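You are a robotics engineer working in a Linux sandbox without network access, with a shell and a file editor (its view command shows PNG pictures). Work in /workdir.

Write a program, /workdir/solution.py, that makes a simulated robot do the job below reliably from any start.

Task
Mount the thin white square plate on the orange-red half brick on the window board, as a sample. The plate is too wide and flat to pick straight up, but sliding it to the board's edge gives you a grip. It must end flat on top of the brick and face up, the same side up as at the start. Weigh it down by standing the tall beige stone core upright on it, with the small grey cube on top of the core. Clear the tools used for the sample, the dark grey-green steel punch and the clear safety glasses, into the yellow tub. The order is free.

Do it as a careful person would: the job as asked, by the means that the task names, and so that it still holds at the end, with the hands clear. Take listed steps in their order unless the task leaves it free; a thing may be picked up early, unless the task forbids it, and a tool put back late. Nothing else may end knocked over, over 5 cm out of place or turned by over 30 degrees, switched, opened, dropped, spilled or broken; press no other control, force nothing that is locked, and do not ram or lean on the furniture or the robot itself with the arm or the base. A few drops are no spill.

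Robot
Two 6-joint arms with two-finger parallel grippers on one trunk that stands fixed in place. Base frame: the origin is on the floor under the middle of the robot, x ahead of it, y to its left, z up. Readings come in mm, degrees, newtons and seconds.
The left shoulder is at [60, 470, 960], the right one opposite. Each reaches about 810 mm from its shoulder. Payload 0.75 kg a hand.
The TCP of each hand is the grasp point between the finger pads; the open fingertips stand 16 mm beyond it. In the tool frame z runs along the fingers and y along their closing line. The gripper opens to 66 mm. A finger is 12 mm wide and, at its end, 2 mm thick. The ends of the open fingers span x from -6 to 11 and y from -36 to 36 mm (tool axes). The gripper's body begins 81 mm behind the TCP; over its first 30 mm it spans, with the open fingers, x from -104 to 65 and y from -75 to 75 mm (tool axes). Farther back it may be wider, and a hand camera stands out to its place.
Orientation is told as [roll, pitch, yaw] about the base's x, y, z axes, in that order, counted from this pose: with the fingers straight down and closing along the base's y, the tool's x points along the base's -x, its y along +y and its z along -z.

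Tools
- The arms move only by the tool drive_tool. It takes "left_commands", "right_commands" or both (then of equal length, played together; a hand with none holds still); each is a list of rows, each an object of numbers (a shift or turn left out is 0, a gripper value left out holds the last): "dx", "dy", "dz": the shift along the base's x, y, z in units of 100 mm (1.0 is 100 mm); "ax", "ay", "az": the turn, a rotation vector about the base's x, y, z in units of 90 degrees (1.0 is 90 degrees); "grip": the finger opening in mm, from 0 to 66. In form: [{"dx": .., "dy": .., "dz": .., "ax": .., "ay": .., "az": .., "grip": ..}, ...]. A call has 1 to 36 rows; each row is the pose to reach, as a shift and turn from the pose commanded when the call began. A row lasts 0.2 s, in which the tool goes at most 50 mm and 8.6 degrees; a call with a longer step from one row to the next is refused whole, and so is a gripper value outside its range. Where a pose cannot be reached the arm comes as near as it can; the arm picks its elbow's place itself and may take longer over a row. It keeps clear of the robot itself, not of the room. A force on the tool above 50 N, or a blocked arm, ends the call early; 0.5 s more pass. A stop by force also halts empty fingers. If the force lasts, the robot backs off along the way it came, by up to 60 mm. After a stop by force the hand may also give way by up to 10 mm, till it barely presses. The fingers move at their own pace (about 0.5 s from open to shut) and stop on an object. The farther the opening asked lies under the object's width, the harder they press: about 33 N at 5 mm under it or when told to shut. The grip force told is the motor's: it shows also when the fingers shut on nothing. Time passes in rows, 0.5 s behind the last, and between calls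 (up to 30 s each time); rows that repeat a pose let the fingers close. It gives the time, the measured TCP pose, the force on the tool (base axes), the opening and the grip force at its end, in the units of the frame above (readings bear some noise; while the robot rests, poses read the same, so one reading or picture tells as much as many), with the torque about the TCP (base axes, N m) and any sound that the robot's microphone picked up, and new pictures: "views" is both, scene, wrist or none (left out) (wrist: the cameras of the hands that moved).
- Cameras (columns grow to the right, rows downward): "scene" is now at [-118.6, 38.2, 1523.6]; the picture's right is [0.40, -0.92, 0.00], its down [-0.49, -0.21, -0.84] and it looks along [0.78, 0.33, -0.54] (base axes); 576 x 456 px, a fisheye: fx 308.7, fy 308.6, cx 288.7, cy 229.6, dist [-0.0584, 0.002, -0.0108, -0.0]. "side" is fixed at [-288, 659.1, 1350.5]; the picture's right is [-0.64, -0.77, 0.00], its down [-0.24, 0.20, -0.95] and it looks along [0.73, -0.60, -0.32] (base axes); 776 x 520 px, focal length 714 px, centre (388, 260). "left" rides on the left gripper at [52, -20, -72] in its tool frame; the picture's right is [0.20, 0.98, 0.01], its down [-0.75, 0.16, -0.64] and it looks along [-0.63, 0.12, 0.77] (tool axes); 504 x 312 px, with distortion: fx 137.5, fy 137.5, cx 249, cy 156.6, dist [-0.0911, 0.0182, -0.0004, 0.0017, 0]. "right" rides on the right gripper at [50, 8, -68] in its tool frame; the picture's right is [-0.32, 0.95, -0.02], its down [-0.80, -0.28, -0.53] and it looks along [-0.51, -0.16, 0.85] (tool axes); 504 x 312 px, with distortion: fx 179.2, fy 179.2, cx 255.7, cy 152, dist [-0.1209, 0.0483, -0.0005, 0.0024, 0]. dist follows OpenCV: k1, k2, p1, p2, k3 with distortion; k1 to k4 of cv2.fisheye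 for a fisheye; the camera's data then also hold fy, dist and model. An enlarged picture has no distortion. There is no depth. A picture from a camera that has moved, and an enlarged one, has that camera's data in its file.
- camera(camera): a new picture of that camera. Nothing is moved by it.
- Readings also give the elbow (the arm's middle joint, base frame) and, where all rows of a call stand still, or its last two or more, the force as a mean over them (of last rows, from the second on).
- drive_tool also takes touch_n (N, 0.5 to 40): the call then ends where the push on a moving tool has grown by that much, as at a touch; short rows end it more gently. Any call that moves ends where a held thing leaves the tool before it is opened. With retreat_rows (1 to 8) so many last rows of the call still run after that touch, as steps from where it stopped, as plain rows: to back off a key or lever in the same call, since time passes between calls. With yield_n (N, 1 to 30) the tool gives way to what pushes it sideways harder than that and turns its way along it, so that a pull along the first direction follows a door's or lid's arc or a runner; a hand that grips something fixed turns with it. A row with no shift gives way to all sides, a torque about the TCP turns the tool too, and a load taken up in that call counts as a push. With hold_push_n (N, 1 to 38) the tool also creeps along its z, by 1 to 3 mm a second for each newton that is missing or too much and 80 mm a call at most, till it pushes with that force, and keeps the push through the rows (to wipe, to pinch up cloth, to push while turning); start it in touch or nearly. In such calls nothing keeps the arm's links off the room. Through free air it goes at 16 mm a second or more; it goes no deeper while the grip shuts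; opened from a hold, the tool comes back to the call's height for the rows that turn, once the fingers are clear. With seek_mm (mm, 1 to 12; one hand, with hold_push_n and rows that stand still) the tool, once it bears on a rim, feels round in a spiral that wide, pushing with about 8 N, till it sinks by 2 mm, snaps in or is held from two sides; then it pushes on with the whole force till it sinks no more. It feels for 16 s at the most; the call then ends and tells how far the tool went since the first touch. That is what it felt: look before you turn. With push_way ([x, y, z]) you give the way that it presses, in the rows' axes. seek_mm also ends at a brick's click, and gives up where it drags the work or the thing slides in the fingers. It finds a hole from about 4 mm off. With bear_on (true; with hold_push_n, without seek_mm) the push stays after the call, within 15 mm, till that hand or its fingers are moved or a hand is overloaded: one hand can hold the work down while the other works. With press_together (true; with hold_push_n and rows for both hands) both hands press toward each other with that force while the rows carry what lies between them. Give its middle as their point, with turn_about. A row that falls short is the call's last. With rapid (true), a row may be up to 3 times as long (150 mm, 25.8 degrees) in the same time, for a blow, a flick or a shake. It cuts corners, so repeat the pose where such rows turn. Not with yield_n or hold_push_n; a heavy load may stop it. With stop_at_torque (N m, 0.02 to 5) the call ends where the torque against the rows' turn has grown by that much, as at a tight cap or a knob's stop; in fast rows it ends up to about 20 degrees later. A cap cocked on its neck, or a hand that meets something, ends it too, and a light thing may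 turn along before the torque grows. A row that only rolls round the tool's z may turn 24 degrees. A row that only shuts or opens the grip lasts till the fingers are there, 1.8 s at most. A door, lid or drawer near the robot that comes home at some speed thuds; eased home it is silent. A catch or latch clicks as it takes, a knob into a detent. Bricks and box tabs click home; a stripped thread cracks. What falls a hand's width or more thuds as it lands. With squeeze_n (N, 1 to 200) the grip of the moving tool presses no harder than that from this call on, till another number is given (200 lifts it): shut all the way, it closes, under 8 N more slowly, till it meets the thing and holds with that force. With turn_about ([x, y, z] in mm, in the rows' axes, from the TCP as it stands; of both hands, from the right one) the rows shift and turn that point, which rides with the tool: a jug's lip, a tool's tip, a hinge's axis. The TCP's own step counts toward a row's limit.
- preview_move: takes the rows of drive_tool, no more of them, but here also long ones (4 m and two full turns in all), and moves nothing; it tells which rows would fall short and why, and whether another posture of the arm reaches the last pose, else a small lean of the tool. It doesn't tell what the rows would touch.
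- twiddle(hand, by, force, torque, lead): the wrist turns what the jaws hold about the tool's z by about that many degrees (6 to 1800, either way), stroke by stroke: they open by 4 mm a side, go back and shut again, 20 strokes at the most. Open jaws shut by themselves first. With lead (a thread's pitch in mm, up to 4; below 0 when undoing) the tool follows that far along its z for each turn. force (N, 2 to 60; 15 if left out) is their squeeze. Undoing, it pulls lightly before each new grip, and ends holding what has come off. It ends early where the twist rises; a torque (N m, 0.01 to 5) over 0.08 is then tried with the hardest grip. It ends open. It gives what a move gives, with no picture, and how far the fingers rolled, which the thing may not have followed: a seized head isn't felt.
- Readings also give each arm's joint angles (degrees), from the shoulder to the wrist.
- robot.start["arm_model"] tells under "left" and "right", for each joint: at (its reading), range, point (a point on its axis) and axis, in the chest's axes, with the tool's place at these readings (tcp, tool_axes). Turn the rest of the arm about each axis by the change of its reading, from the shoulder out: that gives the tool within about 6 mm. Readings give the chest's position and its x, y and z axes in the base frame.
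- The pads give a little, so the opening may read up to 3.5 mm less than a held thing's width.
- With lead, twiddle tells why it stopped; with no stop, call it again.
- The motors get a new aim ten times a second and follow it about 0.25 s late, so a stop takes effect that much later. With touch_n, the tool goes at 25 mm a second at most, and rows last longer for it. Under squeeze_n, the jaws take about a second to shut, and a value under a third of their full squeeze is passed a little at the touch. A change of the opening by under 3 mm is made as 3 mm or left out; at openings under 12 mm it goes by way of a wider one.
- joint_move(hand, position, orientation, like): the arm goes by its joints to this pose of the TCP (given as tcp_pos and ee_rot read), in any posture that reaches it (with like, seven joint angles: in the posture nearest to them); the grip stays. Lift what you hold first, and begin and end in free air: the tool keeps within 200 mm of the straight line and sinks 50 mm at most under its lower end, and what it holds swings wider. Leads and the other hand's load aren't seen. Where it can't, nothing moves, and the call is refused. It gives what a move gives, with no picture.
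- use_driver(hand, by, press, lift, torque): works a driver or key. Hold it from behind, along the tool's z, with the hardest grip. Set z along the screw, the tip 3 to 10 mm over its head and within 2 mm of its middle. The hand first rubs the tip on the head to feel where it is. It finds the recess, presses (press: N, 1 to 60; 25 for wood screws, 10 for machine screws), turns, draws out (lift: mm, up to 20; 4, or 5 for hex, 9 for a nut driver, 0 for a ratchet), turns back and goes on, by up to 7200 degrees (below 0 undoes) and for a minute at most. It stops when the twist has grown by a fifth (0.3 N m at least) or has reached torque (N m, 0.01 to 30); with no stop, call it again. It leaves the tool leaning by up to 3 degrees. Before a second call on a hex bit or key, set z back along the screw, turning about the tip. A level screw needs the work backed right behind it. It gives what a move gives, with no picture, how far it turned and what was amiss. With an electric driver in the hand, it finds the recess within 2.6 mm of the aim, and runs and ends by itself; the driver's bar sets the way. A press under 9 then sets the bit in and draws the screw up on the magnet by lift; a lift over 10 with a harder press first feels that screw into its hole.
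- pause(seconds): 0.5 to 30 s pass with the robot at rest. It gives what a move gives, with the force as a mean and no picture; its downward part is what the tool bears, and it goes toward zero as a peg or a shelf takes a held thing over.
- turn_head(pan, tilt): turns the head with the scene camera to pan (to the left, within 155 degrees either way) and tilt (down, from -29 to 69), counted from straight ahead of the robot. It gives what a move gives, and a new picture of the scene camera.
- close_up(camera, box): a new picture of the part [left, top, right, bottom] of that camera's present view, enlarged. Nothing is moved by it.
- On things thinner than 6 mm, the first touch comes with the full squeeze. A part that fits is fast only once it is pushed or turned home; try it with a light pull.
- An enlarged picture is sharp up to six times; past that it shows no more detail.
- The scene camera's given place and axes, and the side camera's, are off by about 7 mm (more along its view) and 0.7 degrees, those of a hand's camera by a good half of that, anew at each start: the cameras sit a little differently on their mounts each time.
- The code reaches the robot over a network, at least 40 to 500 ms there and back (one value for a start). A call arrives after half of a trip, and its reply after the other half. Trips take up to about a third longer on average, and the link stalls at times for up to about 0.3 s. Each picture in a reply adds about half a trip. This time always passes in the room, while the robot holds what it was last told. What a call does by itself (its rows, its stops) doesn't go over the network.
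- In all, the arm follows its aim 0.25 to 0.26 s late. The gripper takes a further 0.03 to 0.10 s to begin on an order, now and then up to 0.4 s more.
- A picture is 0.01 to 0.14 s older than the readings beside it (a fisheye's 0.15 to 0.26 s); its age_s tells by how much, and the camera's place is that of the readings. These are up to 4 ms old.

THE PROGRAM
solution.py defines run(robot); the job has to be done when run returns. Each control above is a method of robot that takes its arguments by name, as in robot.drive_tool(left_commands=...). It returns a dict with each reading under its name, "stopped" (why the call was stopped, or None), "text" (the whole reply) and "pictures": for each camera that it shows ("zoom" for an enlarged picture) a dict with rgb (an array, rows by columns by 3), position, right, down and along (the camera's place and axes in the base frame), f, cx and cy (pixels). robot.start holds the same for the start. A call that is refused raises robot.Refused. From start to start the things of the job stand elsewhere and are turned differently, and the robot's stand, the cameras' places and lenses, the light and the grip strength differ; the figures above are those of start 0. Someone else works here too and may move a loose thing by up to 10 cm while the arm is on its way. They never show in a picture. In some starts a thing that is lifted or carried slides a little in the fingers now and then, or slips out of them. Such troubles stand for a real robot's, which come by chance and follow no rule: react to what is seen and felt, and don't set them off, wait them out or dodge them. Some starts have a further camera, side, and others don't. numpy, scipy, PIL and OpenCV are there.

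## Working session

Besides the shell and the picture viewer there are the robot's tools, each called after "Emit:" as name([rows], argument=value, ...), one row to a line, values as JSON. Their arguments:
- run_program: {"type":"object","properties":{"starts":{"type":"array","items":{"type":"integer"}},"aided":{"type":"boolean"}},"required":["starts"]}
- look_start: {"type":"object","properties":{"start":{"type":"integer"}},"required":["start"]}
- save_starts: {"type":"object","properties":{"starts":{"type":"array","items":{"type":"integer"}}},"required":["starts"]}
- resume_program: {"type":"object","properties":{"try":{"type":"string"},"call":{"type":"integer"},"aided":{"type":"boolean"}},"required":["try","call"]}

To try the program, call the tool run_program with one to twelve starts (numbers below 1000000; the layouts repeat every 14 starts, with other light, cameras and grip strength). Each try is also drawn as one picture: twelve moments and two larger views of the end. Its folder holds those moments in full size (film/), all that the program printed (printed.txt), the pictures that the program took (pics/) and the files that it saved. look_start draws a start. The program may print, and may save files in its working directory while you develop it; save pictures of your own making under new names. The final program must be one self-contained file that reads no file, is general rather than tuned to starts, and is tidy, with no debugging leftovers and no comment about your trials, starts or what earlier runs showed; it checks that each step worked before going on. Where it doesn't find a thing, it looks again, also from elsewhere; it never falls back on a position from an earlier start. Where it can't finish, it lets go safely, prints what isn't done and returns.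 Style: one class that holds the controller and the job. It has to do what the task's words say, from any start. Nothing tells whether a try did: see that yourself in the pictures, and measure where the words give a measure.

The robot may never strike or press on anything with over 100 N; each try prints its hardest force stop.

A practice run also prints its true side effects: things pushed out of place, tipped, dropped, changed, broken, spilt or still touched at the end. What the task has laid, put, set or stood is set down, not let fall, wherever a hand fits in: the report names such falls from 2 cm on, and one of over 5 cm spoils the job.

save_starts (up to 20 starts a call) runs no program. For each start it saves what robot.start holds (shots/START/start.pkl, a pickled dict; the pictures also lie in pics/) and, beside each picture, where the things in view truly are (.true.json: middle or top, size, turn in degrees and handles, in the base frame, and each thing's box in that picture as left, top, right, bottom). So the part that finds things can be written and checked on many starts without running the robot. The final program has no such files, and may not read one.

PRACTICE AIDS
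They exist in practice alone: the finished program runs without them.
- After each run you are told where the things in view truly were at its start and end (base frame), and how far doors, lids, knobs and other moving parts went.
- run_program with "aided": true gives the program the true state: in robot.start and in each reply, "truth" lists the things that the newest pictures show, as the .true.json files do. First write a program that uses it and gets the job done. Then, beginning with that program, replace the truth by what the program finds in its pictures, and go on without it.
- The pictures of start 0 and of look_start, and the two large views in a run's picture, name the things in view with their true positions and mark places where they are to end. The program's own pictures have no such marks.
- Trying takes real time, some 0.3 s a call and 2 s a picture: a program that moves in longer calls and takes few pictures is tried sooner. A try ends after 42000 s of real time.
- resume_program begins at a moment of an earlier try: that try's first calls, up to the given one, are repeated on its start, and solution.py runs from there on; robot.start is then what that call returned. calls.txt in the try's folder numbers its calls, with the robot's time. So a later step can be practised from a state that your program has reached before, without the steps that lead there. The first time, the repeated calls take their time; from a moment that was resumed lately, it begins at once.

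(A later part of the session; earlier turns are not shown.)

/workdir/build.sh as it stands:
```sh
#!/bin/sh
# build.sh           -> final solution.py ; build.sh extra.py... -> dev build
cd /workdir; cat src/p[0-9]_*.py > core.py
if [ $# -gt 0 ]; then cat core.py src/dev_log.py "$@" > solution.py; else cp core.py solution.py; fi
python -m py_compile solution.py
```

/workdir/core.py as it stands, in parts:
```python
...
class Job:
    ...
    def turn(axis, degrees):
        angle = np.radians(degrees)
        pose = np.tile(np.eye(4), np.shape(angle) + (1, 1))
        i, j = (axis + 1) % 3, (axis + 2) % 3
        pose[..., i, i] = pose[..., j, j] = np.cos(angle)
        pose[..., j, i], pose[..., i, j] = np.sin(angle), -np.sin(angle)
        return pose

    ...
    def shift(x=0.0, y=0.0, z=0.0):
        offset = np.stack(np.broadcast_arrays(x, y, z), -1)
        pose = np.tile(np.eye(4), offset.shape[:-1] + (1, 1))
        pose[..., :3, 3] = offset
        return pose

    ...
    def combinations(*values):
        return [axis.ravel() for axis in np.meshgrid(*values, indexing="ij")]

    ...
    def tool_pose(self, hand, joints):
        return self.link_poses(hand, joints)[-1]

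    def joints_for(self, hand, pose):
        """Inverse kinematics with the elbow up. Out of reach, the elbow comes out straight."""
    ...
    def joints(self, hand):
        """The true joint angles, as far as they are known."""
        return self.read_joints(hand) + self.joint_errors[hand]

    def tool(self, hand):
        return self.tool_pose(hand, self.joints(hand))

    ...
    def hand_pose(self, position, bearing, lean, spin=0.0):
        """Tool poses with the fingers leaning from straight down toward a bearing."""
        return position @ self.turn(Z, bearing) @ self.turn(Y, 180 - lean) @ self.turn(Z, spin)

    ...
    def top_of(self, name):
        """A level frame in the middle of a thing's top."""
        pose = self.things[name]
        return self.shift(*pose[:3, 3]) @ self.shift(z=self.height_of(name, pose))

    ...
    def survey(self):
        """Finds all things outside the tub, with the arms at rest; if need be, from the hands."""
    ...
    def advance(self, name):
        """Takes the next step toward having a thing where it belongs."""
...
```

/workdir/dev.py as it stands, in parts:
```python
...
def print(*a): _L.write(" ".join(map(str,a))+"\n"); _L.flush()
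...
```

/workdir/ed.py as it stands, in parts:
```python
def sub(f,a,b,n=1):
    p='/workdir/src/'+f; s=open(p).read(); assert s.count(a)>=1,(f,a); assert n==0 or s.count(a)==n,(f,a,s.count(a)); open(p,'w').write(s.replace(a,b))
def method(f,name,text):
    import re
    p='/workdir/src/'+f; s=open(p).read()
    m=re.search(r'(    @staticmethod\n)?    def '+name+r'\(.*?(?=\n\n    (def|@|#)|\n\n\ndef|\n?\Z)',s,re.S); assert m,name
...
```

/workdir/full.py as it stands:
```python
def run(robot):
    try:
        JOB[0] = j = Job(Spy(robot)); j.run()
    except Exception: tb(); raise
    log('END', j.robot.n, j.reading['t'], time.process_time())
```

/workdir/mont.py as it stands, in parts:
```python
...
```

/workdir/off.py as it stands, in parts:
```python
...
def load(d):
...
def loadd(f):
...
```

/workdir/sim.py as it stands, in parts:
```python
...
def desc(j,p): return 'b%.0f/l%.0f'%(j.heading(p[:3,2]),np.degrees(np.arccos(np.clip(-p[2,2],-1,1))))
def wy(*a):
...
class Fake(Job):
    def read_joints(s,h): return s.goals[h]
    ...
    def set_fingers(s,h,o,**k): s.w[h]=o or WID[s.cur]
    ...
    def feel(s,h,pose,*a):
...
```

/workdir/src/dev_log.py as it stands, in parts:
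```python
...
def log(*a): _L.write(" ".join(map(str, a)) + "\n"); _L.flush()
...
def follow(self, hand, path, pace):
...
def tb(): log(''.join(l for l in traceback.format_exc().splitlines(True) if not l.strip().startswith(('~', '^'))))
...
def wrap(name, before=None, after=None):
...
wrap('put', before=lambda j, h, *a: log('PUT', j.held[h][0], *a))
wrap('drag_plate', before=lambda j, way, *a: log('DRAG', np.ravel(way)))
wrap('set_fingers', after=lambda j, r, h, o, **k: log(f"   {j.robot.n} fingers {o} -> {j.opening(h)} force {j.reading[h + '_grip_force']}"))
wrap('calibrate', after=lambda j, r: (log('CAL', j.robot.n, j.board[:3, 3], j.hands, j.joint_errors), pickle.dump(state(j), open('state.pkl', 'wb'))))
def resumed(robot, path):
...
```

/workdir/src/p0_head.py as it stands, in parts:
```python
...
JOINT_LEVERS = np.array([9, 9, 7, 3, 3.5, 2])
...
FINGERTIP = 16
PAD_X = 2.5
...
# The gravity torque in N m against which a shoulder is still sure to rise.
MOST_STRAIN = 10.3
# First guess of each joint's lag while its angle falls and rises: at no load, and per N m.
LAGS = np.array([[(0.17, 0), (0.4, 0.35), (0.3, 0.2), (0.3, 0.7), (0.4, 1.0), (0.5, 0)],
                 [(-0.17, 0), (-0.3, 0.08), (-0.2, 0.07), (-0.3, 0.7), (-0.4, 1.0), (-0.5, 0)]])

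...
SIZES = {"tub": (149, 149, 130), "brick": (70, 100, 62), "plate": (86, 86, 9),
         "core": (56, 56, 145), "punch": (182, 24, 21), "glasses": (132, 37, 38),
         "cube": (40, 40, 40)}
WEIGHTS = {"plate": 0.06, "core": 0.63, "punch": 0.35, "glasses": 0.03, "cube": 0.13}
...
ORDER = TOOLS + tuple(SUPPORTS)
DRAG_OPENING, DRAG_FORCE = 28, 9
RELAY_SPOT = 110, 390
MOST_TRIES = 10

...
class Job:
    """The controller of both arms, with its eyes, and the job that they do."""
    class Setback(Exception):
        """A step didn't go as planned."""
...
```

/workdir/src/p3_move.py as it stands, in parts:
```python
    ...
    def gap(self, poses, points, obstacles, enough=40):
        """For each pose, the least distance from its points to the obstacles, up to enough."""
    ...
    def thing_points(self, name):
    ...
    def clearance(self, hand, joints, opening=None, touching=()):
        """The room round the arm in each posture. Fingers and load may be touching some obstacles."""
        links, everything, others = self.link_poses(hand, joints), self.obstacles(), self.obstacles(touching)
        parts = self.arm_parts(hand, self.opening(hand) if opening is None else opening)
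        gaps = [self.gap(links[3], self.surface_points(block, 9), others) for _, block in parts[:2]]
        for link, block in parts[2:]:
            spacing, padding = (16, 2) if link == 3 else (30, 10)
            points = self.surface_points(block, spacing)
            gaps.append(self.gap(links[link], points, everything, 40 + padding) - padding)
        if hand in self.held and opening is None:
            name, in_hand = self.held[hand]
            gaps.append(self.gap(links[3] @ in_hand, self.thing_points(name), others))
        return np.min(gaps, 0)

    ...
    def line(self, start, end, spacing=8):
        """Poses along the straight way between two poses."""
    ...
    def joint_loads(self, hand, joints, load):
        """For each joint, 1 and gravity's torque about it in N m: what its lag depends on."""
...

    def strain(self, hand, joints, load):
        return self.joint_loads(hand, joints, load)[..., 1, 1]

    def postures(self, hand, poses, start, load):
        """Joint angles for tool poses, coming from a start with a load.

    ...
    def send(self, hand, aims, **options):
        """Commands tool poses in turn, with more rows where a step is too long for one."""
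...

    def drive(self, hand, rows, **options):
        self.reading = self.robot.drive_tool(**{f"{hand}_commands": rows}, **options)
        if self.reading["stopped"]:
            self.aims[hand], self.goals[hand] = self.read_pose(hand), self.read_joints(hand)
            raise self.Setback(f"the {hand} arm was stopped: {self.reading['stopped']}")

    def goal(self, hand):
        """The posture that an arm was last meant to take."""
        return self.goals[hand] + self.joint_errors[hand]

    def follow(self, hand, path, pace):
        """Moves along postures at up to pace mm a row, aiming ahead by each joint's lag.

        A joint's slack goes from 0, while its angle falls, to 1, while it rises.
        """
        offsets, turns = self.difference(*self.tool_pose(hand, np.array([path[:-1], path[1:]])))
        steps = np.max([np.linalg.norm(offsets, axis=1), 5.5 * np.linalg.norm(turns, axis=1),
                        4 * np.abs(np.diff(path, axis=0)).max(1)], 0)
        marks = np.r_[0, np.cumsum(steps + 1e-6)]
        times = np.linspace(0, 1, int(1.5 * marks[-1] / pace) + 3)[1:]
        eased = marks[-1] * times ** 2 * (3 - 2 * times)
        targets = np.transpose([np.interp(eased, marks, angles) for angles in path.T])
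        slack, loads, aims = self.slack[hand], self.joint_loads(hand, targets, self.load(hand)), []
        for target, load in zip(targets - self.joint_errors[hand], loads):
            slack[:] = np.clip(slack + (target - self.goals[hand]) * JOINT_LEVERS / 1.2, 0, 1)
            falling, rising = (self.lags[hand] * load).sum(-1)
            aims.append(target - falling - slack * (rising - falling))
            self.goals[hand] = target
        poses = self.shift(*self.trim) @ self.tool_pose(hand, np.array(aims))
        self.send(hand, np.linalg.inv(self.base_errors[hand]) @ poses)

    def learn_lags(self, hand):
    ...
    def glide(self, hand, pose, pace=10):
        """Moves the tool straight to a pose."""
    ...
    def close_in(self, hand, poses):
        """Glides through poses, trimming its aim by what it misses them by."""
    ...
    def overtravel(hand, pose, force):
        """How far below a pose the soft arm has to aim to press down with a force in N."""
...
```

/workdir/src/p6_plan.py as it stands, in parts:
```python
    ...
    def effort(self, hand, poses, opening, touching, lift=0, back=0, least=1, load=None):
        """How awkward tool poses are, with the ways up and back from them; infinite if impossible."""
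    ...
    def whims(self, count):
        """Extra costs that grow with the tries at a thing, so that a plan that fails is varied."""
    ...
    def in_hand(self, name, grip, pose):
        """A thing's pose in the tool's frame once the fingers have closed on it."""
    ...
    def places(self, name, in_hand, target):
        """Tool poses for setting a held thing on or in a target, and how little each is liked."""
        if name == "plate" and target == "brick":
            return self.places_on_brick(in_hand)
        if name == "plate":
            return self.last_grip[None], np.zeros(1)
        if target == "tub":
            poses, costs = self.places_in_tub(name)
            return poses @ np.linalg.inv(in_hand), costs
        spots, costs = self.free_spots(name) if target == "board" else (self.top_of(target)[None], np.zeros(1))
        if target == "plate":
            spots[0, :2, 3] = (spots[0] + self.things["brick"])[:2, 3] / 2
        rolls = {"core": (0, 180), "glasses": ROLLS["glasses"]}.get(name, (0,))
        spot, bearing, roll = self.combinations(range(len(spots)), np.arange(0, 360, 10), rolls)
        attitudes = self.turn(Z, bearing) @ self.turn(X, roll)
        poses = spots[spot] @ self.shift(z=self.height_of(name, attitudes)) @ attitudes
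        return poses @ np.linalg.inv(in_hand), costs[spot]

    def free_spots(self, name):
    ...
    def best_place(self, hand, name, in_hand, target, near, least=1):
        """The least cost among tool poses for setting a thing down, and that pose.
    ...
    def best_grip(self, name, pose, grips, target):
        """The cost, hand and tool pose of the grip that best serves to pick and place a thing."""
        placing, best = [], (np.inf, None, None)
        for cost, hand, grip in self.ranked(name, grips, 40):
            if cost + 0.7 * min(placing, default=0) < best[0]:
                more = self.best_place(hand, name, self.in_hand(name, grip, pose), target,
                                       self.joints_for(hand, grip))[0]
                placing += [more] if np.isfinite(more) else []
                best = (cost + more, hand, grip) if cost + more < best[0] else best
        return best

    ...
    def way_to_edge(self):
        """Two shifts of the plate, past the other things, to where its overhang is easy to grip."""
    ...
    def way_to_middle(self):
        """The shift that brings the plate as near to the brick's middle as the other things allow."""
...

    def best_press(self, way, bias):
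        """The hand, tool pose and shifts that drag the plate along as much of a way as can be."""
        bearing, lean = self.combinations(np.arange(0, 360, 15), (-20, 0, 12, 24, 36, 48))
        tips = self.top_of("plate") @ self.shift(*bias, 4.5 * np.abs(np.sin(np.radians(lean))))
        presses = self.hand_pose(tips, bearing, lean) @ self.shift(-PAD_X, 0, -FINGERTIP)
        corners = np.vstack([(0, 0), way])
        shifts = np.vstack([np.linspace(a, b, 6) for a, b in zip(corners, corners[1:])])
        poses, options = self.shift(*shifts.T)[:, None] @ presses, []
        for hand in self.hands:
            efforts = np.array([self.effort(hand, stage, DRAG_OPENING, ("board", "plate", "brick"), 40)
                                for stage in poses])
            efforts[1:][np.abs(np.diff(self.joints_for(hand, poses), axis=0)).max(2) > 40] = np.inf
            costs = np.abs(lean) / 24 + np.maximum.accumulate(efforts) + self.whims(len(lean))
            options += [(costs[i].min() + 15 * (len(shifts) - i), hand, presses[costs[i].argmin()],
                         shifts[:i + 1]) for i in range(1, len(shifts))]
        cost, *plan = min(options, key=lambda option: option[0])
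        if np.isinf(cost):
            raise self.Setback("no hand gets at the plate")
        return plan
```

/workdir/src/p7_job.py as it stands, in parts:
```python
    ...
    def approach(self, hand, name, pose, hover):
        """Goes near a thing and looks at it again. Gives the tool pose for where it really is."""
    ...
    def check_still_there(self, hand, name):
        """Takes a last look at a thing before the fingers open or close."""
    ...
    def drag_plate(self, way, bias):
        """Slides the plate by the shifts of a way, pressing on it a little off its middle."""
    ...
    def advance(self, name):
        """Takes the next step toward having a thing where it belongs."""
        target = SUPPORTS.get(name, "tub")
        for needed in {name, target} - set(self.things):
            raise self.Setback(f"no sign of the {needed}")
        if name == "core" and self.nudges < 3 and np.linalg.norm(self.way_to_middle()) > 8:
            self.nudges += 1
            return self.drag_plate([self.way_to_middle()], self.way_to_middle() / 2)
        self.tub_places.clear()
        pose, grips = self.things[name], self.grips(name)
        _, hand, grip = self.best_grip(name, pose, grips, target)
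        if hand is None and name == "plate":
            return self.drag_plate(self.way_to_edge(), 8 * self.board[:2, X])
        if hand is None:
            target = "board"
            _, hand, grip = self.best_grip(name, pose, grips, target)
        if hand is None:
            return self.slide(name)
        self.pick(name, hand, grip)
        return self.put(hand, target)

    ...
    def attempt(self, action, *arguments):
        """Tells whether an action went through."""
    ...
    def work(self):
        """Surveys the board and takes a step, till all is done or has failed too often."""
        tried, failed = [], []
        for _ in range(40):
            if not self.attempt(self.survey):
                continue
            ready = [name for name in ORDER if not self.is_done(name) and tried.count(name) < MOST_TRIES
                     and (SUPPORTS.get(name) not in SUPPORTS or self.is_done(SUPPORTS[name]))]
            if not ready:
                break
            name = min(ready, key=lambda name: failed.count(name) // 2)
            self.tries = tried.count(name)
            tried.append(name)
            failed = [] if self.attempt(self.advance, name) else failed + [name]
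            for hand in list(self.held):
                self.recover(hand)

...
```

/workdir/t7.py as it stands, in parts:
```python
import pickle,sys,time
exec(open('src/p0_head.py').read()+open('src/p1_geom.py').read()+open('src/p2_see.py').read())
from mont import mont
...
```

```bash
cd /workdir && cat > t31.py <<'E'
import pickle,sys,glob,numpy as np
from off import *
for f in sorted(glob.glob('runs/0[12][2789]_*/d*_last_punch.pkl')):
    d=pickle.load(open(f,'rb')); j=loadd(f); j=j[0] if isinstance(j,tuple) else j
    h=d[2][1]['camera']; T=j.tool(h); t=d[1].get('punch')
    tip=(T@j.shift(PAD_X,0,16))[:3,3]
    print(f[5:26], 'tip over board est %.1f'%(tip[2]-j.board[2,3]), 'true %.1f'%(tip[2]-(t['centre'][2]-10.5)), 'inhand',(np.linalg.inv(T)@np.r_[t['centre'],1])[:3].round(1))
E
sed -n 1,40p off.py; python t31.py
```

```text
import pickle,time,glob,sys
from core import *
from mont import mont
np.set_printoptions(precision=1,suppress=True,linewidth=170)
_M={}
def job(st):
    j=Job.__new__(Job); j.base_errors={h:np.eye(4) for h in SIDES}; j.hands=list(SIDES); j.cleared={}; j.tries=0; j.dropped={}; j.__dict__.update(st)
    if not _M: _M.update({n:j.edge_model(n) for n in SIZES})
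    j.edge_models=_M; return j
def load(d):
    st,scene,views,T,lag=pickle.load(open(d,'rb')); j=job(st); j.board_colours={}
    for camera in ('scene','left','right'):
        plans = [j.board_plan(view) for view in views + [scene] if view["camera"] == camera]
        j.board_colours[camera] = np.median(np.vstack([j.log_image(plan, 1)[seen] for plan, seen in plans]), 0)
    return j,scene,views,{n:j.shift(*T[n]['centre'])@j.turn(Z,T[n]['yaw']) for n in SIZES}
CALS=sorted(glob.glob('runs/*/cal.pkl'))
def draw(j,v,things,col=(0,255,0),out=None):
    if out is None: out=v['rgb'][:,:,::-1].copy(); out[~v['seen']]//=2
    for n,p in things.items():
        for u in j.project(v,j.outline(n,p,v)[0]): cv2.circle(out,(int(u[0]*8),int(u[1]*8)),5,col,-1,cv2.LINE_AA,3)
    return out
def loadd(f):
    d=pickle.load(open(f,'rb')); j=job(d[0]); T={n:j.shift(*d[1][n]['centre'])@j.turn(Z,d[1][n]['yaw']) for n in SIZES if n in d[1]}
    return (j,T)+tuple(d[2:])
PARTS='f f k k rail d405 cam motor wrist fore upper'.split()
def why(j,h,pose,opening,touching):
    q=j.joints_for(h,pose[None]); links=j.link_poses(h,q); R=[]
    for k,(link,b) in enumerate(j.arm_parts(h,opening)):
        for o in j.obstacles(touching if k<2 else ()):
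            R.append((j.gap(links[link],j.surface_points(b,9),[o],60)[0]-(0 if k<2 else 2 if link==3 else 10),PARTS[k],o[0]))
    r=min(R); return '%s-%s %.0f lee%.0f'%(r[1],r[2],r[0],j.leeway(h,q)[0])
019_start14/d069_last tip over board est 4.9 true 5.0 inhand [-10.4   1.6  17.1]
019_start15/d068_last tip over board est 5.4 true 5.4 inhand [-17.3   7.8  17.6]
019_start17/d067_last tip over board est 3.5 true 2.8 inhand [-13.8   4.8  12.4]
019_start18/d068_last tip over board est 4.3 true 5.7 inhand [-10.5  -2.8  14.4]
019_start19/d073_last tip over board est 4.2 true 3.7 inhand [-12.1   2.4  16.4]
019_start20/d071_last tip over board est 5.2 true 6.4 inhand [-21.3 -59.9  25.2]
022_start14/d069_last tip over board est 5.7 true 6.1 inhand [-10.9   0.9  17.4]
022_start14/d093_last tip over board est 4.8 true 5.2 inhand [-52.7  -2.6  -4.9]
022_start14/d115_last tip over board est 4.3 true 4.7 inhand [-11.1   0.6  17.3]
022_start17/d067_last tip over board est 4.1 true 5.7 inhand [-12.    4.8  14.8]
022_start18/d070_last tip over board est 5.2 true 5.9 inhand [ 33.3 -36.1   3.9]
022_start18/d090_last tip over board est 4.8 true 5.5 inhand [30.2 -0.2 -5.8]
022_start18/d113_last tip over board est 5.3 true 6.0 inhand [11.7  1.3  5.6]
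022_start20/d069_last tip over board est 5.3 true 5.8 inhand [-10.8   2.   18.4]
022_start21/d068_last tip over board est 5.1 true 3.8 inhand [-8.2 -1.9 14.3]
022_start21/d091_last tip over board est 3.5 true 2.2 inhand [-9.8 -1.4 13.6]
022_start23/d070_last tip over board est 3.4 true 3.2 inhand [11.7 -0.6  5.9]
022_start23/d119_last tip over board est 5.6 true 5.4 inhand [ 9.  -4.3  5.3]
022_start24/d067_last tip over board est 3.8 true 3.5 inhand [-9.5 -3.4 12.1]
022_start27/d068_last tip over board est 3.4 true 2.8 inhand [-8.1  1.2 11.7]
```

View /workdir/runs/022_start21/d068_last_punch.jpg

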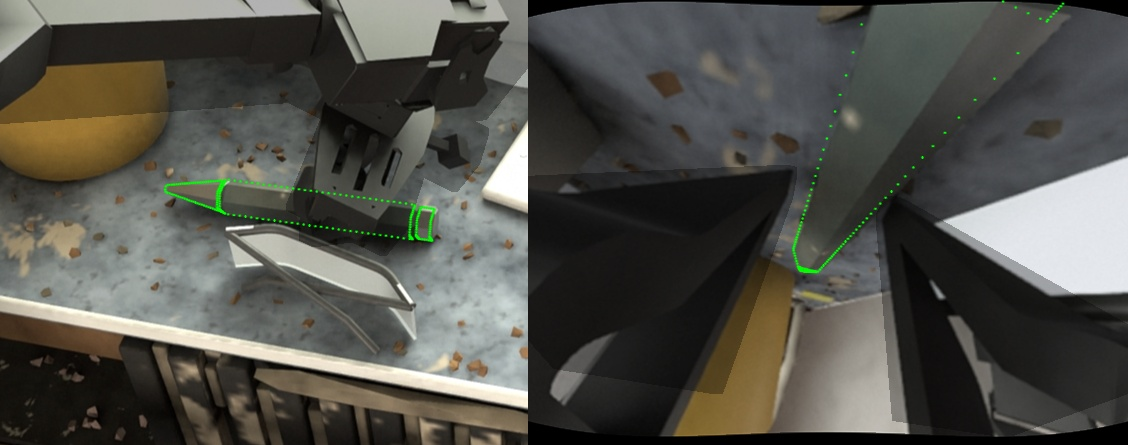

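```bash
cd /workdir
cat > sh.sh <<'E'
#!/bin/sh
# short log
grep -h '^PICK\|^PUT\|^DRAG\|^PUSH\|^SLIDE\|^!!\|~ truth\|HAS MOVED\|^END\|Error\|Traceback' /workdir/runs/$1/log.txt | cut -c1-${2:-90} | sed 's/  */ /g; s/\. / /g' | tr '\n' ';'; echo
E
chmod +x sh.sh; for r in 14 17 18 20 21 24; do echo == $r; ./sh.sh 022_start$r; done; grep -n -A6 'def hand_pose' src/p4_calib.py
```

```text
== 14
PICK punch left b97 l25;PUT punch tub;!! SETBACK in put the left arm was stopped: stopped in row 6 (left hand): the held thing l;SLIDE punch [30.6 21 ];PICK punch left b107 l15; ~ truth 95 punch moved [33 17 2.] tilt 120;PICK punch left b106 l30;PUT punch tub;PICK glasses left b-84 l35;PUT glasses tub;DRAG [ -20.5 5.2 -177.2 36.3]; ~ truth 215 plate moved [-178 34 0.] tilt 0; ~ truth 216 plate moved [-2 1 0.] tilt 0;PICK plate right b22 l67; ~ truth 235 plate moved [7 5 9.] tilt 9;PUT plate brick;DRAG [11.3 -3 ]; ~ truth 275 plate moved [1 2 0.] tilt 0; ~ truth 280 plate moved [11 -3 0.] tilt 0;PICK core right b10 l60;PUT core plate;PICK cube left b67 l45;PUT cube core;END 365 871.2 390.336444144;
== 17
PICK punch left b-92 l15;PUT punch tub; ~ truth 84 tub moved [1 2 0.] tilt 0; ~ truth 85 tub moved [2 1 0.] tilt 0;PICK glasses left b92 l30;PUT glasses tub; ~ truth 147 tub moved [ 3 -6 0.] tilt 0; ~ truth 147 punch moved [ 4 -6 0.] tilt 48;DRAG [-26.4 3.2 -46.4 2.9]; ~ truth 161 plate moved [93 4 0.] tilt 0;!! SETBACK in has_moved lost sight of the plate;DRAG [-120.3 -2 -140.4 -2.3]; ~ truth 196 plate moved [-140 -1 0.] tilt 0;PICK plate right b23 l67; ~ truth 218 plate moved [7 3 9.] tilt 8;PUT plate brick;DRAG [25.7 -2.4]; ~ truth 260 plate moved [22 0 0.] tilt 0; ~ truth 261 plate moved [ 3 -2 0.] tilt 0;PICK core right b10 l50;PUT core plate;PICK cube left b12 l50;PUT cube core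;END 360 1091.2 441.738047519;
== 18
PICK punch left b109 l15; ~ truth 62 punch moved [ 42 -32 0.] tilt 0; ~ truth 67 punch moved [3 1 0.] tilt 0; HAS MOVED pun[166 470 10]e[-1 0 1];!! SETBACK in take_hold someone has moved the punch;SLIDE punch [ -2.9 -11 ];PICK punch left b-74 l30; ~ truth 92 punch moved [-6 -9 0.] tilt 0;PICK punch left b-73 l30;PUT punch tub;PICK glasses left b96 l30;PUT glasses tub; ~ truth 200 tub moved [ 0 -3 1.] tilt 1; ~ truth 200 punch moved [ 0 -4 1.] tilt 46;DRAG [ -74.9 -0.4 -101 -0.6]; ~ truth 223 plate moved [-98 1 0.] tilt 0;PICK plate right b38 l79; ~ truth 244 plate moved [3 2 9.] tilt 8;PUT plate brick;DRAG [19.7 0.9]; ~ truth 287 plate moved [20 2 0.] tilt 0;PICK core right b10 l50;PUT core plate;PICK cube left b17 l55; ~ truth 349 cube moved [2 1 0.] tilt 0;PUT cube core;END 372 1015.5 423.692312796;
== 20
PICK punch left b97 l30;PUT punch tub;PICK glasses left b93 l30;PUT glasses tub; ~ truth 149 tub moved [ 4 -7 0.] tilt 0; ~ truth 149 punch moved [ 1 -5 -1.] tilt 48;DRAG [-11.1 5.4 -91.8 11.1]; ~ truth 174 plate moved [-90 11 0.] tilt 0; ~ truth 175 plate moved [-2 2 0.] tilt 0;PICK plate right b35 l64; ~ truth 194 plate moved [8 6 9.] tilt 9;PUT plate brick;DRAG [25.7 5.7]; ~ truth 239 plate moved [24 7 0.] tilt 0;PICK core right b10 l60;PUT core plate;PICK cube left b-22 l45;PUT cube core;END 346 921.3 385.570531869;
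== 21
PICK punch left b91 l30;!! SETBACK in advance the left arm was stopped: stopped in row 7 (left hand): the held thi;PICK punch left b92 l30;PUT punch tub;PICK glasses left b76 l30;PUT glasses tub;DRAG [ -18.9 19.4 -158.2 48.4]; ~ truth 201 plate moved [-157 51 0.] tilt 0; ~ truth 202 plate moved [-4 2 0.] tilt 0;PICK plate left b28 l70; ~ truth 222 plate moved [ 7 2 10.] tilt 10;PUT plate brick;DRAG [13.3 -1.1]; ~ truth 268 plate moved [ 9 -1 -1.] tilt 0;PICK core left b-30 l50;PUT core plate;PICK cube left b-7 l45;PUT cube core;END 357 862.4 391.013945344;
== 24
PICK punch left b97 l15;PUT punch tub;PICK glasses left b-89 l20;PUT glasses tub; ~ truth 150 tub moved [-3 0 0.] tilt 0; ~ truth 151 glasses moved [ 2 2 -1.] tilt 90;DRAG [ -6 11.4 -36.4 37.4]; ~ truth 175 plate moved [-30 36 0.] tilt 0; ~ truth 176 plate moved [-2 1 0.] tilt 0;PICK plate right b26 l61; ~ truth 197 plate moved [9 6 8.] tilt 8;PUT plate brick;DRAG [16.8 -1.1]; ~ truth 242 plate moved [15 -1 0.] tilt 0;PICK core left b-30 l80;PUT core plate;PICK cube left b20 l55;PUT cube core;END 329 895.6 356.00516245;
84:    def hand_pose(self, position, bearing, lean, spin=0.0):
85-        """Tool poses with the fingers leaning from straight down toward a bearing."""
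86-        return position @ self.turn(Z, bearing) @ self.turn(Y, 180 - lean) @ self.turn(Z, spin)
87-
88-    def outlooks(self, hand, count):
89-        """Clear postures, as unlike as can be, from which a hand's camera looks at the board."""
90-        ranges = np.array([(150, 700), (-100, 100), (-20, 65), (-130, 130), (260, 400)])
```

```bash
cd /workdir && rm -rf src_v3 && cp -r src src_v3 && cat ed.py && cat > /tmp/e.py <<'E'
from ed import *
M,P,J,H='src/p3_move.py','src/p6_plan.py','src/p7_job.py','src/p0_head.py'
# E: sagging load
sub(M,'''            gaps.append(self.gap(links[3] @ in_hand, self.thing_points(name), others))
''','''            sagged = self.shift(z=-SAG * WEIGHTS[name]) @ links[3] @ in_hand
            gaps.append(self.gap(sagged, self.thing_points(name), others))
''')
sub(H,'''MOST_STRAIN = 10.3
''','''MOST_STRAIN = 10.3
# How far a moving hand may hang below its aim, per kg of load.
SAG = 25
''')
# C
method(M,'strain','''    def strain(self, hand, joints, load):
        """Gravity's torque on the shoulder. A load counts for more as the elbow gets straight."""
        stretch = np.maximum(56 - joints[..., 2], 0) / 4
        return self.joint_loads(hand, joints, load)[..., 1, 1] + stretch * WEIGHTS.get(load, 0)
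''')
sub(M,'''        slack, loads, aims = self.slack[hand], self.joint_loads(hand, targets, self.load(hand)), []
        for target, load in zip(targets - self.joint_errors[hand], loads):
            slack[:] = np.clip(slack + (target - self.goals[hand]) * JOINT_LEVERS / 1.2, 0, 1)
            falling, rising = (self.lags[hand] * load).sum(-1)
            aims.append(target - falling - slack * (rising - falling))
            self.goals[hand] = target
        poses = self.shift(*self.trim) @ self.tool_pose(hand, np.array(aims))
        self.send(hand, np.linalg.inv(self.base_errors[hand]) @ poses)
''','''        self.send(hand, [self.aim_for(hand, target) for target in targets])

    def aim_for(self, hand, joints):
        """Makes a posture the arm's goal, and gives the pose to command: ahead by each joint's lag.

        A joint's slack goes from 0, while its angle falls, to 1, while it rises.
        """
        slack, load = self.slack[hand], self.load(hand)
        slack[:] = np.clip(slack + (joints - self.goal(hand)) * JOINT_LEVERS / 1.2, 0, 1)
        if self.strain(hand, joints, load) > MOST_STRAIN + 0.2:
            slack[1] = 1
        self.goals[hand] = joints - self.joint_errors[hand]
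        falling, rising = (self.lags[hand] * self.joint_loads(hand, joints, load)).sum(-1)
        pose = self.tool_pose(hand, self.goals[hand] - falling - slack * (rising - falling))
        return np.linalg.inv(self.base_errors[hand]) @ self.shift(*self.trim) @ pose
''')
sub(M,'''        """Moves along postures at up to pace mm a row, aiming ahead by each joint's lag.

        A joint's slack goes from 0, while its angle falls, to 1, while it rises.
        """
''','''        """Moves along postures at up to pace mm a row."""
''')
# B
method(M,'drive','''    def drive(self, hand, rows, **options):
        """Sends rows. After a stop, the arm is aimed anew at where it has got to."""
        self.reading = self.robot.drive_tool(**{f"{hand}_commands": rows}, **options)
        reason = self.reading["stopped"]
        if reason:
            self.goals[hand], self.slack[hand] = self.read_joints(hand), np.full(6, 0.5)
            self.trim = np.zeros(3)
            self.aims[hand] = self.aim_for(hand, self.goal(hand))
            self.attempt(self.reset_aim, hand)
            raise self.Setback(f"the {hand} arm was stopped: {reason}")
''')
sub(P,'''                more = self.best_place(hand, name, self.in_hand(name, grip, pose), target,
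                                       self.joints_for(hand, grip))[0]
''','''                lifted = self.postures(hand, self.shift(z=40) @ grip, self.joints_for(hand, grip), name)
                more = self.best_place(hand, name, self.in_hand(name, grip, pose), target, lifted)[0]
''')
# D
sub(P,'''        spot, bearing, roll = self.combinations(range(len(spots)), np.arange(0, 360, 10), rolls)
''','''        tilts = (0, -6, 6) if name == "cube" else (0,)
        spot, bearing, roll, tilt = self.combinations(range(len(spots)), range(0, 360, 10), rolls, tilts)
''')
sub(P,'''        return poses @ np.linalg.inv(in_hand), costs[spot]
''','''        return poses @ np.linalg.inv(in_hand) @ self.turn(Y, tilt), costs[spot] + 1.5 * np.abs(tilt)
''')
# A
method(P,'best_press','''    def best_touch(self, spot, opening, way):
        """The hand, tool pose and shifts that take the fingertips along most of a way.

        They set out from a spot that counts from the middle of the plate's top.
        """
        bearing, lean = self.combinations(np.arange(0, 360, 15), (-20, 0, 12, 24, 36, 48))
        tips = self.top_of("plate") @ self.shift(z=4.5 * np.abs(np.sin(np.radians(lean))))
        starts = self.hand_pose(tips @ self.shift(*spot), bearing, lean) @ self.shift(-PAD_X, 0, -FINGERTIP)
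        liking = np.abs(lean) / 24 + np.maximum(starts[:, :2, Z] @ spot[:2] - 8, 0) / 2
        corners = np.vstack([(0, 0), way])
        shifts = np.vstack([np.linspace(a, b, 6) for a, b in zip(corners, corners[1:])])
        poses, options = self.shift(*shifts.T)[:, None] @ starts, []
        for hand in self.hands:
            efforts = np.array([self.effort(hand, stage, opening, ("board", "plate", "brick"), 40)
                                for stage in poses])
            efforts[1:][np.abs(np.diff(self.joints_for(hand, poses), axis=0)).max(2) > 40] = np.inf
            costs = liking + np.maximum.accumulate(efforts) + self.whims(len(lean))
            options += [(costs[i].min() + 15 * (len(shifts) - i), hand, starts[costs[i].argmin()],
                         shifts[:i + 1]) for i in range(1, len(shifts))]
        cost, *plan = min(options, key=lambda option: option[0])
        if np.isinf(cost):
            raise self.Setback("no hand gets at the plate")
        return plan
''')
method(J,'drag_plate','''    def drag_plate(self, way):
        """Slides the plate over the board by the shifts of a way, pressing on its top."""
        hand, press, shifts = self.best_touch(8 * self.board[:3, X], DRAG_OPENING, way)
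        self.set_fingers(hand, DRAG_OPENING)
        press = self.approach(hand, "plate", press, self.shift(z=40) @ press)
        try:
            self.feel(hand, press)
            self.check_still_there(hand, "plate")
            stops = self.shift(*shifts.T, (self.tool(hand) - press)[Z, 3]) @ press
            path = np.vstack([self.line(a, b) for a, b in zip(stops, stops[1:])])
            path = self.shift(z=-self.overtravel(hand, path, DRAG_FORCE)) @ path
            self.glide(hand, path[0])
            self.follow(hand, self.joints_for(hand, path), 10)
        finally:
            self.glide(hand, self.shift(z=45) @ self.tool_pose(hand, self.goal(hand)))

    def push_plate(self, shift):
        """Pushes the plate a short way by its rim, which puts no load on what it lies on."""
        ahead = shift / np.linalg.norm(shift)
        rim = SIZES["plate"][X] / 2 / np.abs(ahead @ self.things["plate"][:2, :2]).max()
        spot = np.r_[-(rim + 4 + RUN_UP) * ahead, 2.5 - SIZES["plate"][Z]]
        way = [(RUN_UP + min(np.linalg.norm(shift), 70)) * ahead]
        hand, start, shifts = self.best_touch(spot, 0, way)
        self.set_fingers(hand, 0)
        start = self.approach(hand, "plate", start, self.shift(z=40) @ start)
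        try:
            self.close_in(hand, self.shift(z=np.array([28, 14, 5, 0])) @ start)
            self.check_still_there(hand, "plate")
            self.close_in(hand, self.shift(*shifts[1:].T) @ start)
        finally:
            away = self.shift(*-RUN_UP * ahead, 45)
            self.glide(hand, away @ self.tool_pose(hand, self.goal(hand)))

    def plate_to_edge(self):
        """Drags the plate toward the board's edge; if that hasn't done it, pushes it there."""
        via, end = self.way_to_edge()
        if self.tries < 3 or self.tries % 3 == 0:
            self.drag_plate([via, end])
        else:
            self.push_plate(via if np.linalg.norm(via) > 25 else end)
''')
sub(J,'return self.drag_plate([self.way_to_middle()], self.way_to_middle() / 2)','return self.push_plate(self.way_to_middle())')
sub(J,'return self.drag_plate(self.way_to_edge(), 8 * self.board[:2, X])','return self.plate_to_edge()')
sub(H,'''DRAG_OPENING, DRAG_FORCE = 28, 9
''','''DRAG_OPENING, DRAG_FORCE = 28, 9
RUN_UP = 9
''')
sub(H,'MOST_TRIES = 10','MOST_TRIES = 12')
sub(J,'for _ in range(40):','for _ in range(4 * MOST_TRIES):')
sub('src/dev_log.py',"wrap('set_fingers'","wrap('push_plate', before=lambda j, way, *a: log('PUSH', np.ravel(way)))\nwrap('set_fingers'")
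E
PYTHONPATH=/workdir python /tmp/e.py && ./build.sh full.py && cat sim.py && cat par.sh && cat x2.py
```

```text
def sub(f,a,b,n=1):
    p='/workdir/src/'+f; s=open(p).read(); assert s.count(a)>=1,(f,a); assert n==0 or s.count(a)==n,(f,a,s.count(a)); open(p,'w').write(s.replace(a,b))
def method(f,name,text):
    import re
    p='/workdir/src/'+f; s=open(p).read()
    m=re.search(r'(    @staticmethod\n)?    def '+name+r'\(.*?(?=\n\n    (def|@|#)|\n\n\ndef|\n?\Z)',s,re.S); assert m,name
    open(p,'w').write(s[:m.start()]+text.strip('\n')+s[m.end():] if text else s[:m.start()].rstrip('\n')+s[m.end():])Traceback (most recent call last):
  File "/tmp/e.py", line 4, in <module>
    sub(M,'''            gaps.append(self.gap(links[3] @ in_hand, self.thing_points(name), others))
    ~~~^^^^^^^^^^^^^^^^^^^^^^^^^^^^^^^^^^^^^^^^^^^^^^^^^^^^^^^^^^^^^^^^^^^^^^^^^^^^^^^^^^^^^^^^^^^^
    ''','''            sagged = self.shift(z=-SAG * WEIGHTS[name]) @ links[3] @ in_hand
    ^^^^^^^^^^^^^^^^^^^^^^^^^^^^^^^^^^^^^^^^^^^^^^^^^^^^^^^^^^^^^^^^^^^^^^^^^^^^^^^^^^^
                gaps.append(self.gap(sagged, self.thing_points(name), others))
                ^^^^^^^^^^^^^^^^^^^^^^^^^^^^^^^^^^^^^^^^^^^^^^^^^^^^^^^^^^^^^^
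    ''')
    ^^^^
  File "/workdir/ed.py", line 2, in sub
    p='/workdir/src/'+f; s=open(p).read(); assert s.count(a)>=1,(f,a); assert n==0 or s.count(a)==n,(f,a,s.count(a)); open(p,'w').write(s.replace(a,b))
                           ~~~~^^^
FileNotFoundError: [Errno 2] No such file or directory: '/workdir/src/src/p3_move.py'
```

```bash
cd /workdir && sed -i "s#'src/#'#g" /tmp/e.py && PYTHONPATH=/workdir python /tmp/e.py && ./build.sh full.py && cat sim.py && cat par.sh && cat x2.py
```

```text
"""Offline kinematic test of planner + job logic: python sim.py first last [jitter]"""
from off import *
import builtins,core,traceback
WID={'plate':8,'core':55,'punch':23,'glasses':36,'cube':39}
class R:
    class Refused(Exception): pass
def desc(j,p): return 'b%.0f/l%.0f'%(j.heading(p[:3,2]),np.degrees(np.arccos(np.clip(-p[2,2],-1,1))))
def wy(*a):
    w=why(*a).rsplit(" ",2); return w[0]+w[1] if int(w[1])<10 else ''
class Fake(Job):
    def read_joints(s,h): return s.goals[h]
    def opening(s,h): return s.w[h]
    def follow(s,h,path,pace):
        s.goals[h]=path[-1]-s.joint_errors[h]
        if s.too_heavy(h,path): s.out+=' HEAVY'
        if s.load(h)=='core':
            t=np.degrees(np.arccos(np.clip(np.abs((s.tool_pose(h,path)@s.held[h][1])[:,2,2]),0,1))).max()
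            if t>6: s.out+=' tilt%.0f'%t
            if path[:,2].min()<42: s.out+=' elb%.0f'%path[:,2].min()
    def set_fingers(s,h,o,**k): s.w[h]=o or WID[s.cur]
    def reset_aim(s,h): pass
    def learn_lags(s,h): pass
    def board_view(s): return None
    def hand_view(s,h): return None
    def refit_load(s,h,v): n,ih=s.held[h]; s.held[h]=n,s.shift(s.rng.normal()*1.5,0,s.rng.normal()*1.5)@s.turn(Y,s.rng.normal())@ih
    def look_again(s,n,v):
        return False
    def evidence_near(s,*a): pass
    def check_still_there(s,*a): pass
    def confirm(s,n,p,e): return 1,s.shift(*s.rng.normal(size=2)*1.5)@p
    def survey(s):
        for h in SIDES: s.rest(h)
    def feel(s,h,pose,*a):
        s.glide(h,pose); n=s.held[h][0] if h in s.held else 'plate'; q=s.joints(h)
        s.out+=(' z%.0f s%.0f r%.0f'%(s.on_board(pose@s.held[h][1])[2],np.degrees(np.arcsin((pose@s.held[h][1])[2,0])),s.room_on_way_down(n,(pose@s.held[h][1])[None],('board',n),100,-9)[0]) if n in TOOLS else '')+' >%s %s e%.0f G%.1f'%(desc(s,pose),wy(s,h,pose,GRIPS[n][0] if h in s.held else 28,('board',n,'brick',SUPPORTS.get(n))),q[2],s.strain(h,q,s.load(h)))
    def slide(s,n):
        s.out+=' | SLIDE'; Job.slide(s,n); p=s.things[n]; p[2,3]=s.board[2,3]+s.height_of(n,p); s.out+=' to %s'%s.on_board(p)[:2].round()
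    def take_hold(s,n,h,g):
        s.cur=n; q=s.joints_for(h,g); s.out+=' | %s %s %s %s e%.0f G%.1f'%(n[:3],h[0],desc(s,g),wy(s,h,g,GRIPS[n][0],('board',n)),q[2],s.strain(h,q,n)); return Job.take_hold(s,n,h,g)
    def put(s,h,t):
        if t=='board': s.out+=' RELAY'
        Job.put(s,h,t)
    def drag_plate(s,way,bias):
        s.out+=' | drag'; Job.drag_plate(s,way,bias); way=s.plan[2]; s.things['plate']=s.shift(*(way[-1]+s.rng.normal(size=2)*2+(2,0)))@s.things['plate']; s.out+=' %s'%np.round(way[-1]).astype(int)
    def best_press(s,*a): s.plan=Job.best_press(s,*a); return s.plan
def layouts():
    try: return pickle.load(open('layouts.pkl','rb'))
    except Exception:
        L=[]
        for c in CALS[1:7]+CALS[8:]:
            j,v,views,T=load(c); L.append((c[14:-8],j.board,j.mounts,{n:np.linalg.inv(j.board)@j.shift(0,0,j.board[2,3]+SIZES[n][2]/2-T[n][2,3])@T[n] for n in T}))
        pickle.dump(L,open('layouts.pkl','wb')); return L
def make(k,jit):
    L=layouts(); tag,board,mounts,T=L[k%len(L)]; rng=np.random.default_rng(k)
    j=job(dict(mounts=mounts,joint_errors={h:np.zeros(6) for h in SIDES},held={},nudges=0,trim=np.zeros(3),tub_places={},rng=rng,w={h:66 for h in SIDES},out='',robot=R)); j.__class__=Fake
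    j.board=board if not jit else j.shift(rng.normal()*6,rng.normal()*10,rng.uniform(857,874)-865)@j.shift(z=865-L[(k//len(L)+k)%len(L)][1][2,3])@L[(k//len(L)+k)%len(L)][1]
    j.things={n:j.board@T[n] for n in T}
    def move(n,d,a):
        for _ in range(50):
            r=rng.uniform(*d); p=j.shift(*(j.turn(Z,rng.uniform(0,360))[:2,0]*r))@j.things[n]@j.turn(Z,rng.uniform(-a,a))
            if j.gap(p[None],j.thing_points(n),j.obstacles(('board',n)))[0]>12 and j.on_board(p)[0]>(60 if n=='tub' else 30) and j.on_board(p)[1]>170: j.things[n]=p; return
    if jit:
        for n in T: move(n,(0,12),45 if n in('plate','cube') else 10)
    if jit>1: n=list(T)[rng.integers(7)]; move(n,(30,100),20); j.out+=' moved '+n
    j.goals={h:j.joints_for(h,j.rest_pose(h)) for h in SIDES}
    return tag,j
if __name__=='__main__':
  for k in range(int(sys.argv[1]),int(sys.argv[2])):
    tag,j=make(k,int(sys.argv[3])); t0=time.time()
    def pr(x): j.out+=' !!'+x[9:]
    core.print=pr; core.MOST_TRIES=4
    try: j.work()
    except Exception: print(traceback.format_exc()[-500:]); break
    print(k,'L'+tag,'OK' if all(j.is_done(n) for n in ORDER) else 'FAIL','%.0fs'%(time.time()-t0),j.out[:700],flush=True)
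#!/bin/bash
# par.sh first last jitter : sim.py on both CPUs
export OMP_NUM_THREADS=1 OPENBLAS_NUM_THREADS=1; m=$(( ($1+$2)/2 ))
timeout 560 python sim.py $1 $m $3 > v/s1.txt 2>&1 & timeout 560 python sim.py $m $2 $3 > v/s2.txt 2>&1; wait; cat v/s1.txt v/s2.txt
def jac(j,h,q):
    T=j.tool_pose(h,q); J=[]
    for i in range(6):
        d=np.zeros(6); d[i]=0.01; a,b=j.difference(T,j.tool_pose(h,q+d)); J.append(np.r_[a/1000/np.radians(.01), b/.01])
    return np.array(J)
def step(j,h,qc,rows=3,tag=''):
    q0=j.joints_for(h,j.base_errors[h]@j.aims[h]); st=''
    try: j.send(h,np.linalg.inv(j.base_errors[h])@j.tool_pose(h,np.linspace(q0,qc,rows+1)[1:]))
    except Job.Setback as e: st=str(e)[27:95]
    q=j.read_joints(h); F=np.array(j.reading[h+'_contact_force']); tau=jac(j,h,q)@np.r_[F,j.reading[h+'_moment']]
    if tag or st: log(tag,'q',q[1:5],'lag',(q-qc)[1:5],'F',F.round(),'G %.1f'%j.joint_loads(h,j.joints(h))[1,1],'z %.0f'%j.on_board(j.tool(h))[2],st)
    return st

def probe(j,h,qc):
    q0=j.read_joints(h)[1]; qc[1]=q0-2
    for i in range(9):
        qc[1]-=0.7
        if step(j,h,qc,1,''): qc[1]=j.read_joints(h)[1]-2; step(j,h,qc,1,'stuck'); return False
        if j.read_joints(h)[1]<q0-0.3: step(j,h,qc,1,'MOVES'); return True
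    qc[1]=q0-2; step(j,h,qc,1,'stuck'); return False
def run(robot):
    j=resumed(robot,'/workdir/runs/019_start14/d240_last_core.pkl'); h='right'; j.held[h]='core',np.eye(4)
    qc=j.read_joints(h)-(0,2.5,1.2,0,1,0); j.aims[h]=np.linalg.inv(j.base_errors[h])@j.tool_pose(h,qc); j.reset_aim(h)
    qc[2]-=14; step(j,h,qc,10,'el')
    q2=qc.copy(); q2[1]-=12; j.aims[h]=np.linalg.inv(j.base_errors[h])@j.tool_pose(h,q2); j.reset_aim(h); log(j.reading['stopped'],j.read_joints(h),j.reading['right_contact_force'])
    qc[1]=j.read_joints(h)[1]-2.5; j.aims[h]=np.linalg.inv(j.base_errors[h])@j.tool_pose(h,qc); j.reset_aim(h)
    for k in range(6):
        qc[4]+=12; qc[3]+=4; qc[2]-=2; step(j,h,qc,8)
        if probe(j,h,qc): break
    for k in range(8):
        qc[1]-=3; qc[2]+=1
        if step(j,h,qc,5,'up'): break
```

```bash
cd /workdir && python - <<'E'
s=open('sim.py').read()
s=s.replace("""    def drag_plate(s,way,bias):
        s.out+=' | drag'; Job.drag_plate(s,way,bias);""","""    def push_plate(s,d):
        s.cur='plate'; s.out+=' | push'; Job.push_plate(s,d); d=s.plan[2][-1]; d=d-RUN_UP*d/np.linalg.norm(d); s.things['plate']=s.shift(*(d+s.rng.normal(size=2)*2))@s.things['plate']; s.out+=' %s %s %s %s'%(np.round(d).astype(int),s.plan[0][0],desc(s,s.plan[1]),wy(s,s.plan[0],s.plan[1],0,('board','plate')))
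    def drag_plate(s,way):
        s.out+=' | drag'; Job.drag_plate(s,way);""").replace('best_press','best_touch')
open('sim.py','w').write(s)
E
./par.sh 0 11 0 | sed 's/.*| pla/| pla/' | cut -c1-420; cut -c1-20 v/s1.txt v/s2.txt | tr '\n' ' '
```

```text
| pla r b23/l70  e109 G6.8 >b-6/l90  e113 G6.2 | push [24 -3] r b180/l0  | cor r b10/l50  e98 G9.4 >b5/l49  e104 G7.0 | cub l b13/l50  e88 G8.0 >b-70/l50  e55 G8.5
| pla r b27/l64  e78 G8.7 >b6/l87  e108 G6.9 | push [14  1] r b-75/l0  | cor r b10/l60  e73 G12.1 >b-27/l60  e56 G11.1 | cub l b73/l45  e80 G7.9 >b-50/l45  e58 G8.2
| pla r b18/l73  e102 G7.4 >b0/l87  e120 G6.1 | push [12  0] r b180/l0  | cor r b10/l50  e82 G11.0 >b-37/l48  e65 G10.0 | cub l b-24/l50  e80 G8.9 >b-60/l57  e47 G9.5
| pla l b-40/l70  e128 G6.0 >b-36/l84  e98 G7.8 | push [11 -8] r b180/l0  | cor r b10/l50  e101 G9.4 >b6/l50  e101 G8.0 | cub l b11/l50  e63 G9.5 >b-60/l51  e49 G9.2
| pla r b43/l79  e121 G6.6 >b6/l90  e122 G6.0 | push [20  2] r b180/l0  | cor r b20/l50  e86 G10.8 >b-25/l49  e72 G9.7 | cub l b16/l50 rail-tub7 e88 G8.1 >b-60/l49  e42 G9.5
| pla l b-23/l67  e118 G6.2 >b-18/l87  e73 G8.8 | push [14 -4] r b-60/l0  | cor r b0/l30  e90 G9.2 >b8/l30  e93 G7.6 | cub l b-5/l50  e99 G7.5 >b-70/l50  e48 G9.1
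| pla l b34/l67  e94 G7.1 >b-6/l87  e87 G8.0 | cor l b-20/l60  e82 G11.5 >b-4/l60  e67 G11.0 | cub l b1/l45  e107 G7.0 >b-50/l46  e73 G7.3
| pla l b-25/l70  e125 G6.0 >b-30/l87  e100 G7.7 | push [ 23 -13] r b-75/l0  | cor r b10/l60  e92 G10.8 >b-23/l59  e76 G9.9 | cub l b-8/l50 cam-board8 e79 G8.9 >b-60/l49  e51 G8.9
| pla r b30/l64  e102 G7.3 >b18/l87  e130 G5.4 | push [23  7] r b180/l0  | cor r b30/l50  e84 G11.1 >b-26/l50  e70 G9.8 | cub l b-20/l50 f-window5 e108 G7.1 >b-60/l50  e62 G8.2
/workdir/sim.py:35: RuntimeWarning: invalid value encountered in arcsin
  s.out+=(' z%.0f s%.0f r%.0f'%(s.on_board(pose@s.held[h][1])[2],np.degrees(np.arcsin((pose@s.held[h][1])[2,0])),s.room_on_way_down(n,(pose@s.held[h][1])[None],('board',n),100,-9)[0]) if n in TOOLS else '')+' >%s %s e%.0f G%.1f'%(desc(s,pose),wy(s,h,pose,GRIPS[n][0] if h in s.held else 28,('board',n,'brick',SUPPORTS.get(n))),q[2],s.strain(h,q,s.load(h)))
| pla l b32/l58  e104 G6.5 >b0/l87  e97 G7.3 | push [14  0] l b165/l0  | cor l b-80/l60  e98 G10.2 >b-106/l59  e95 G9.0 | cub l b-2/l45 f-window8 e106 G7.1 >b-30/l43  e82 G6.4
| pla r b35/l67  e125 G6.0 >b-6/l87  e121 G5.9 | push [24 -3] r b165/l0  | cor r b0/l50  e96 G9.8 >b-9/l51  e98 G8.1 | cub l b60/l55 cam-board4 e57 G9.2 >b-60/l61  e31 G10.7
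0 L3 OK 56s  | pun l 1 L14 OK 51s  | pun  2 L15 OK 45s  | pun  3 L16 OK 32s  | pun  4 L18 OK 64s  | pun  5 L19 OK 69s  | pun  6 L21 OK 43s  | pun  7 L25 OK 42s  | pun  8 L20 OK 57s  | pun  /workdir/sim.py:35:    s.out+=(' z%.0f s% 9 L22 OK 38s  | pun  10 L26 OK 46s  | pun 
```

```bash
cd /workdir; cat > x3.py <<'E'
def run(robot):
    try:
        j=resumed(robot,'/workdir/runs/022_start27/d218_survey.pkl')
        j.advance('core'); j.survey()
        if np.linalg.norm(j.way_to_middle())>8: j.advance('core'); j.survey()
        j.push_plate(np.array([0,-20.])); j.survey()
        j.push_plate(j.way_to_middle()); j.survey()
    except Exception: tb(); raise
E
./build.sh x3.py
```

```text
(no output)
```

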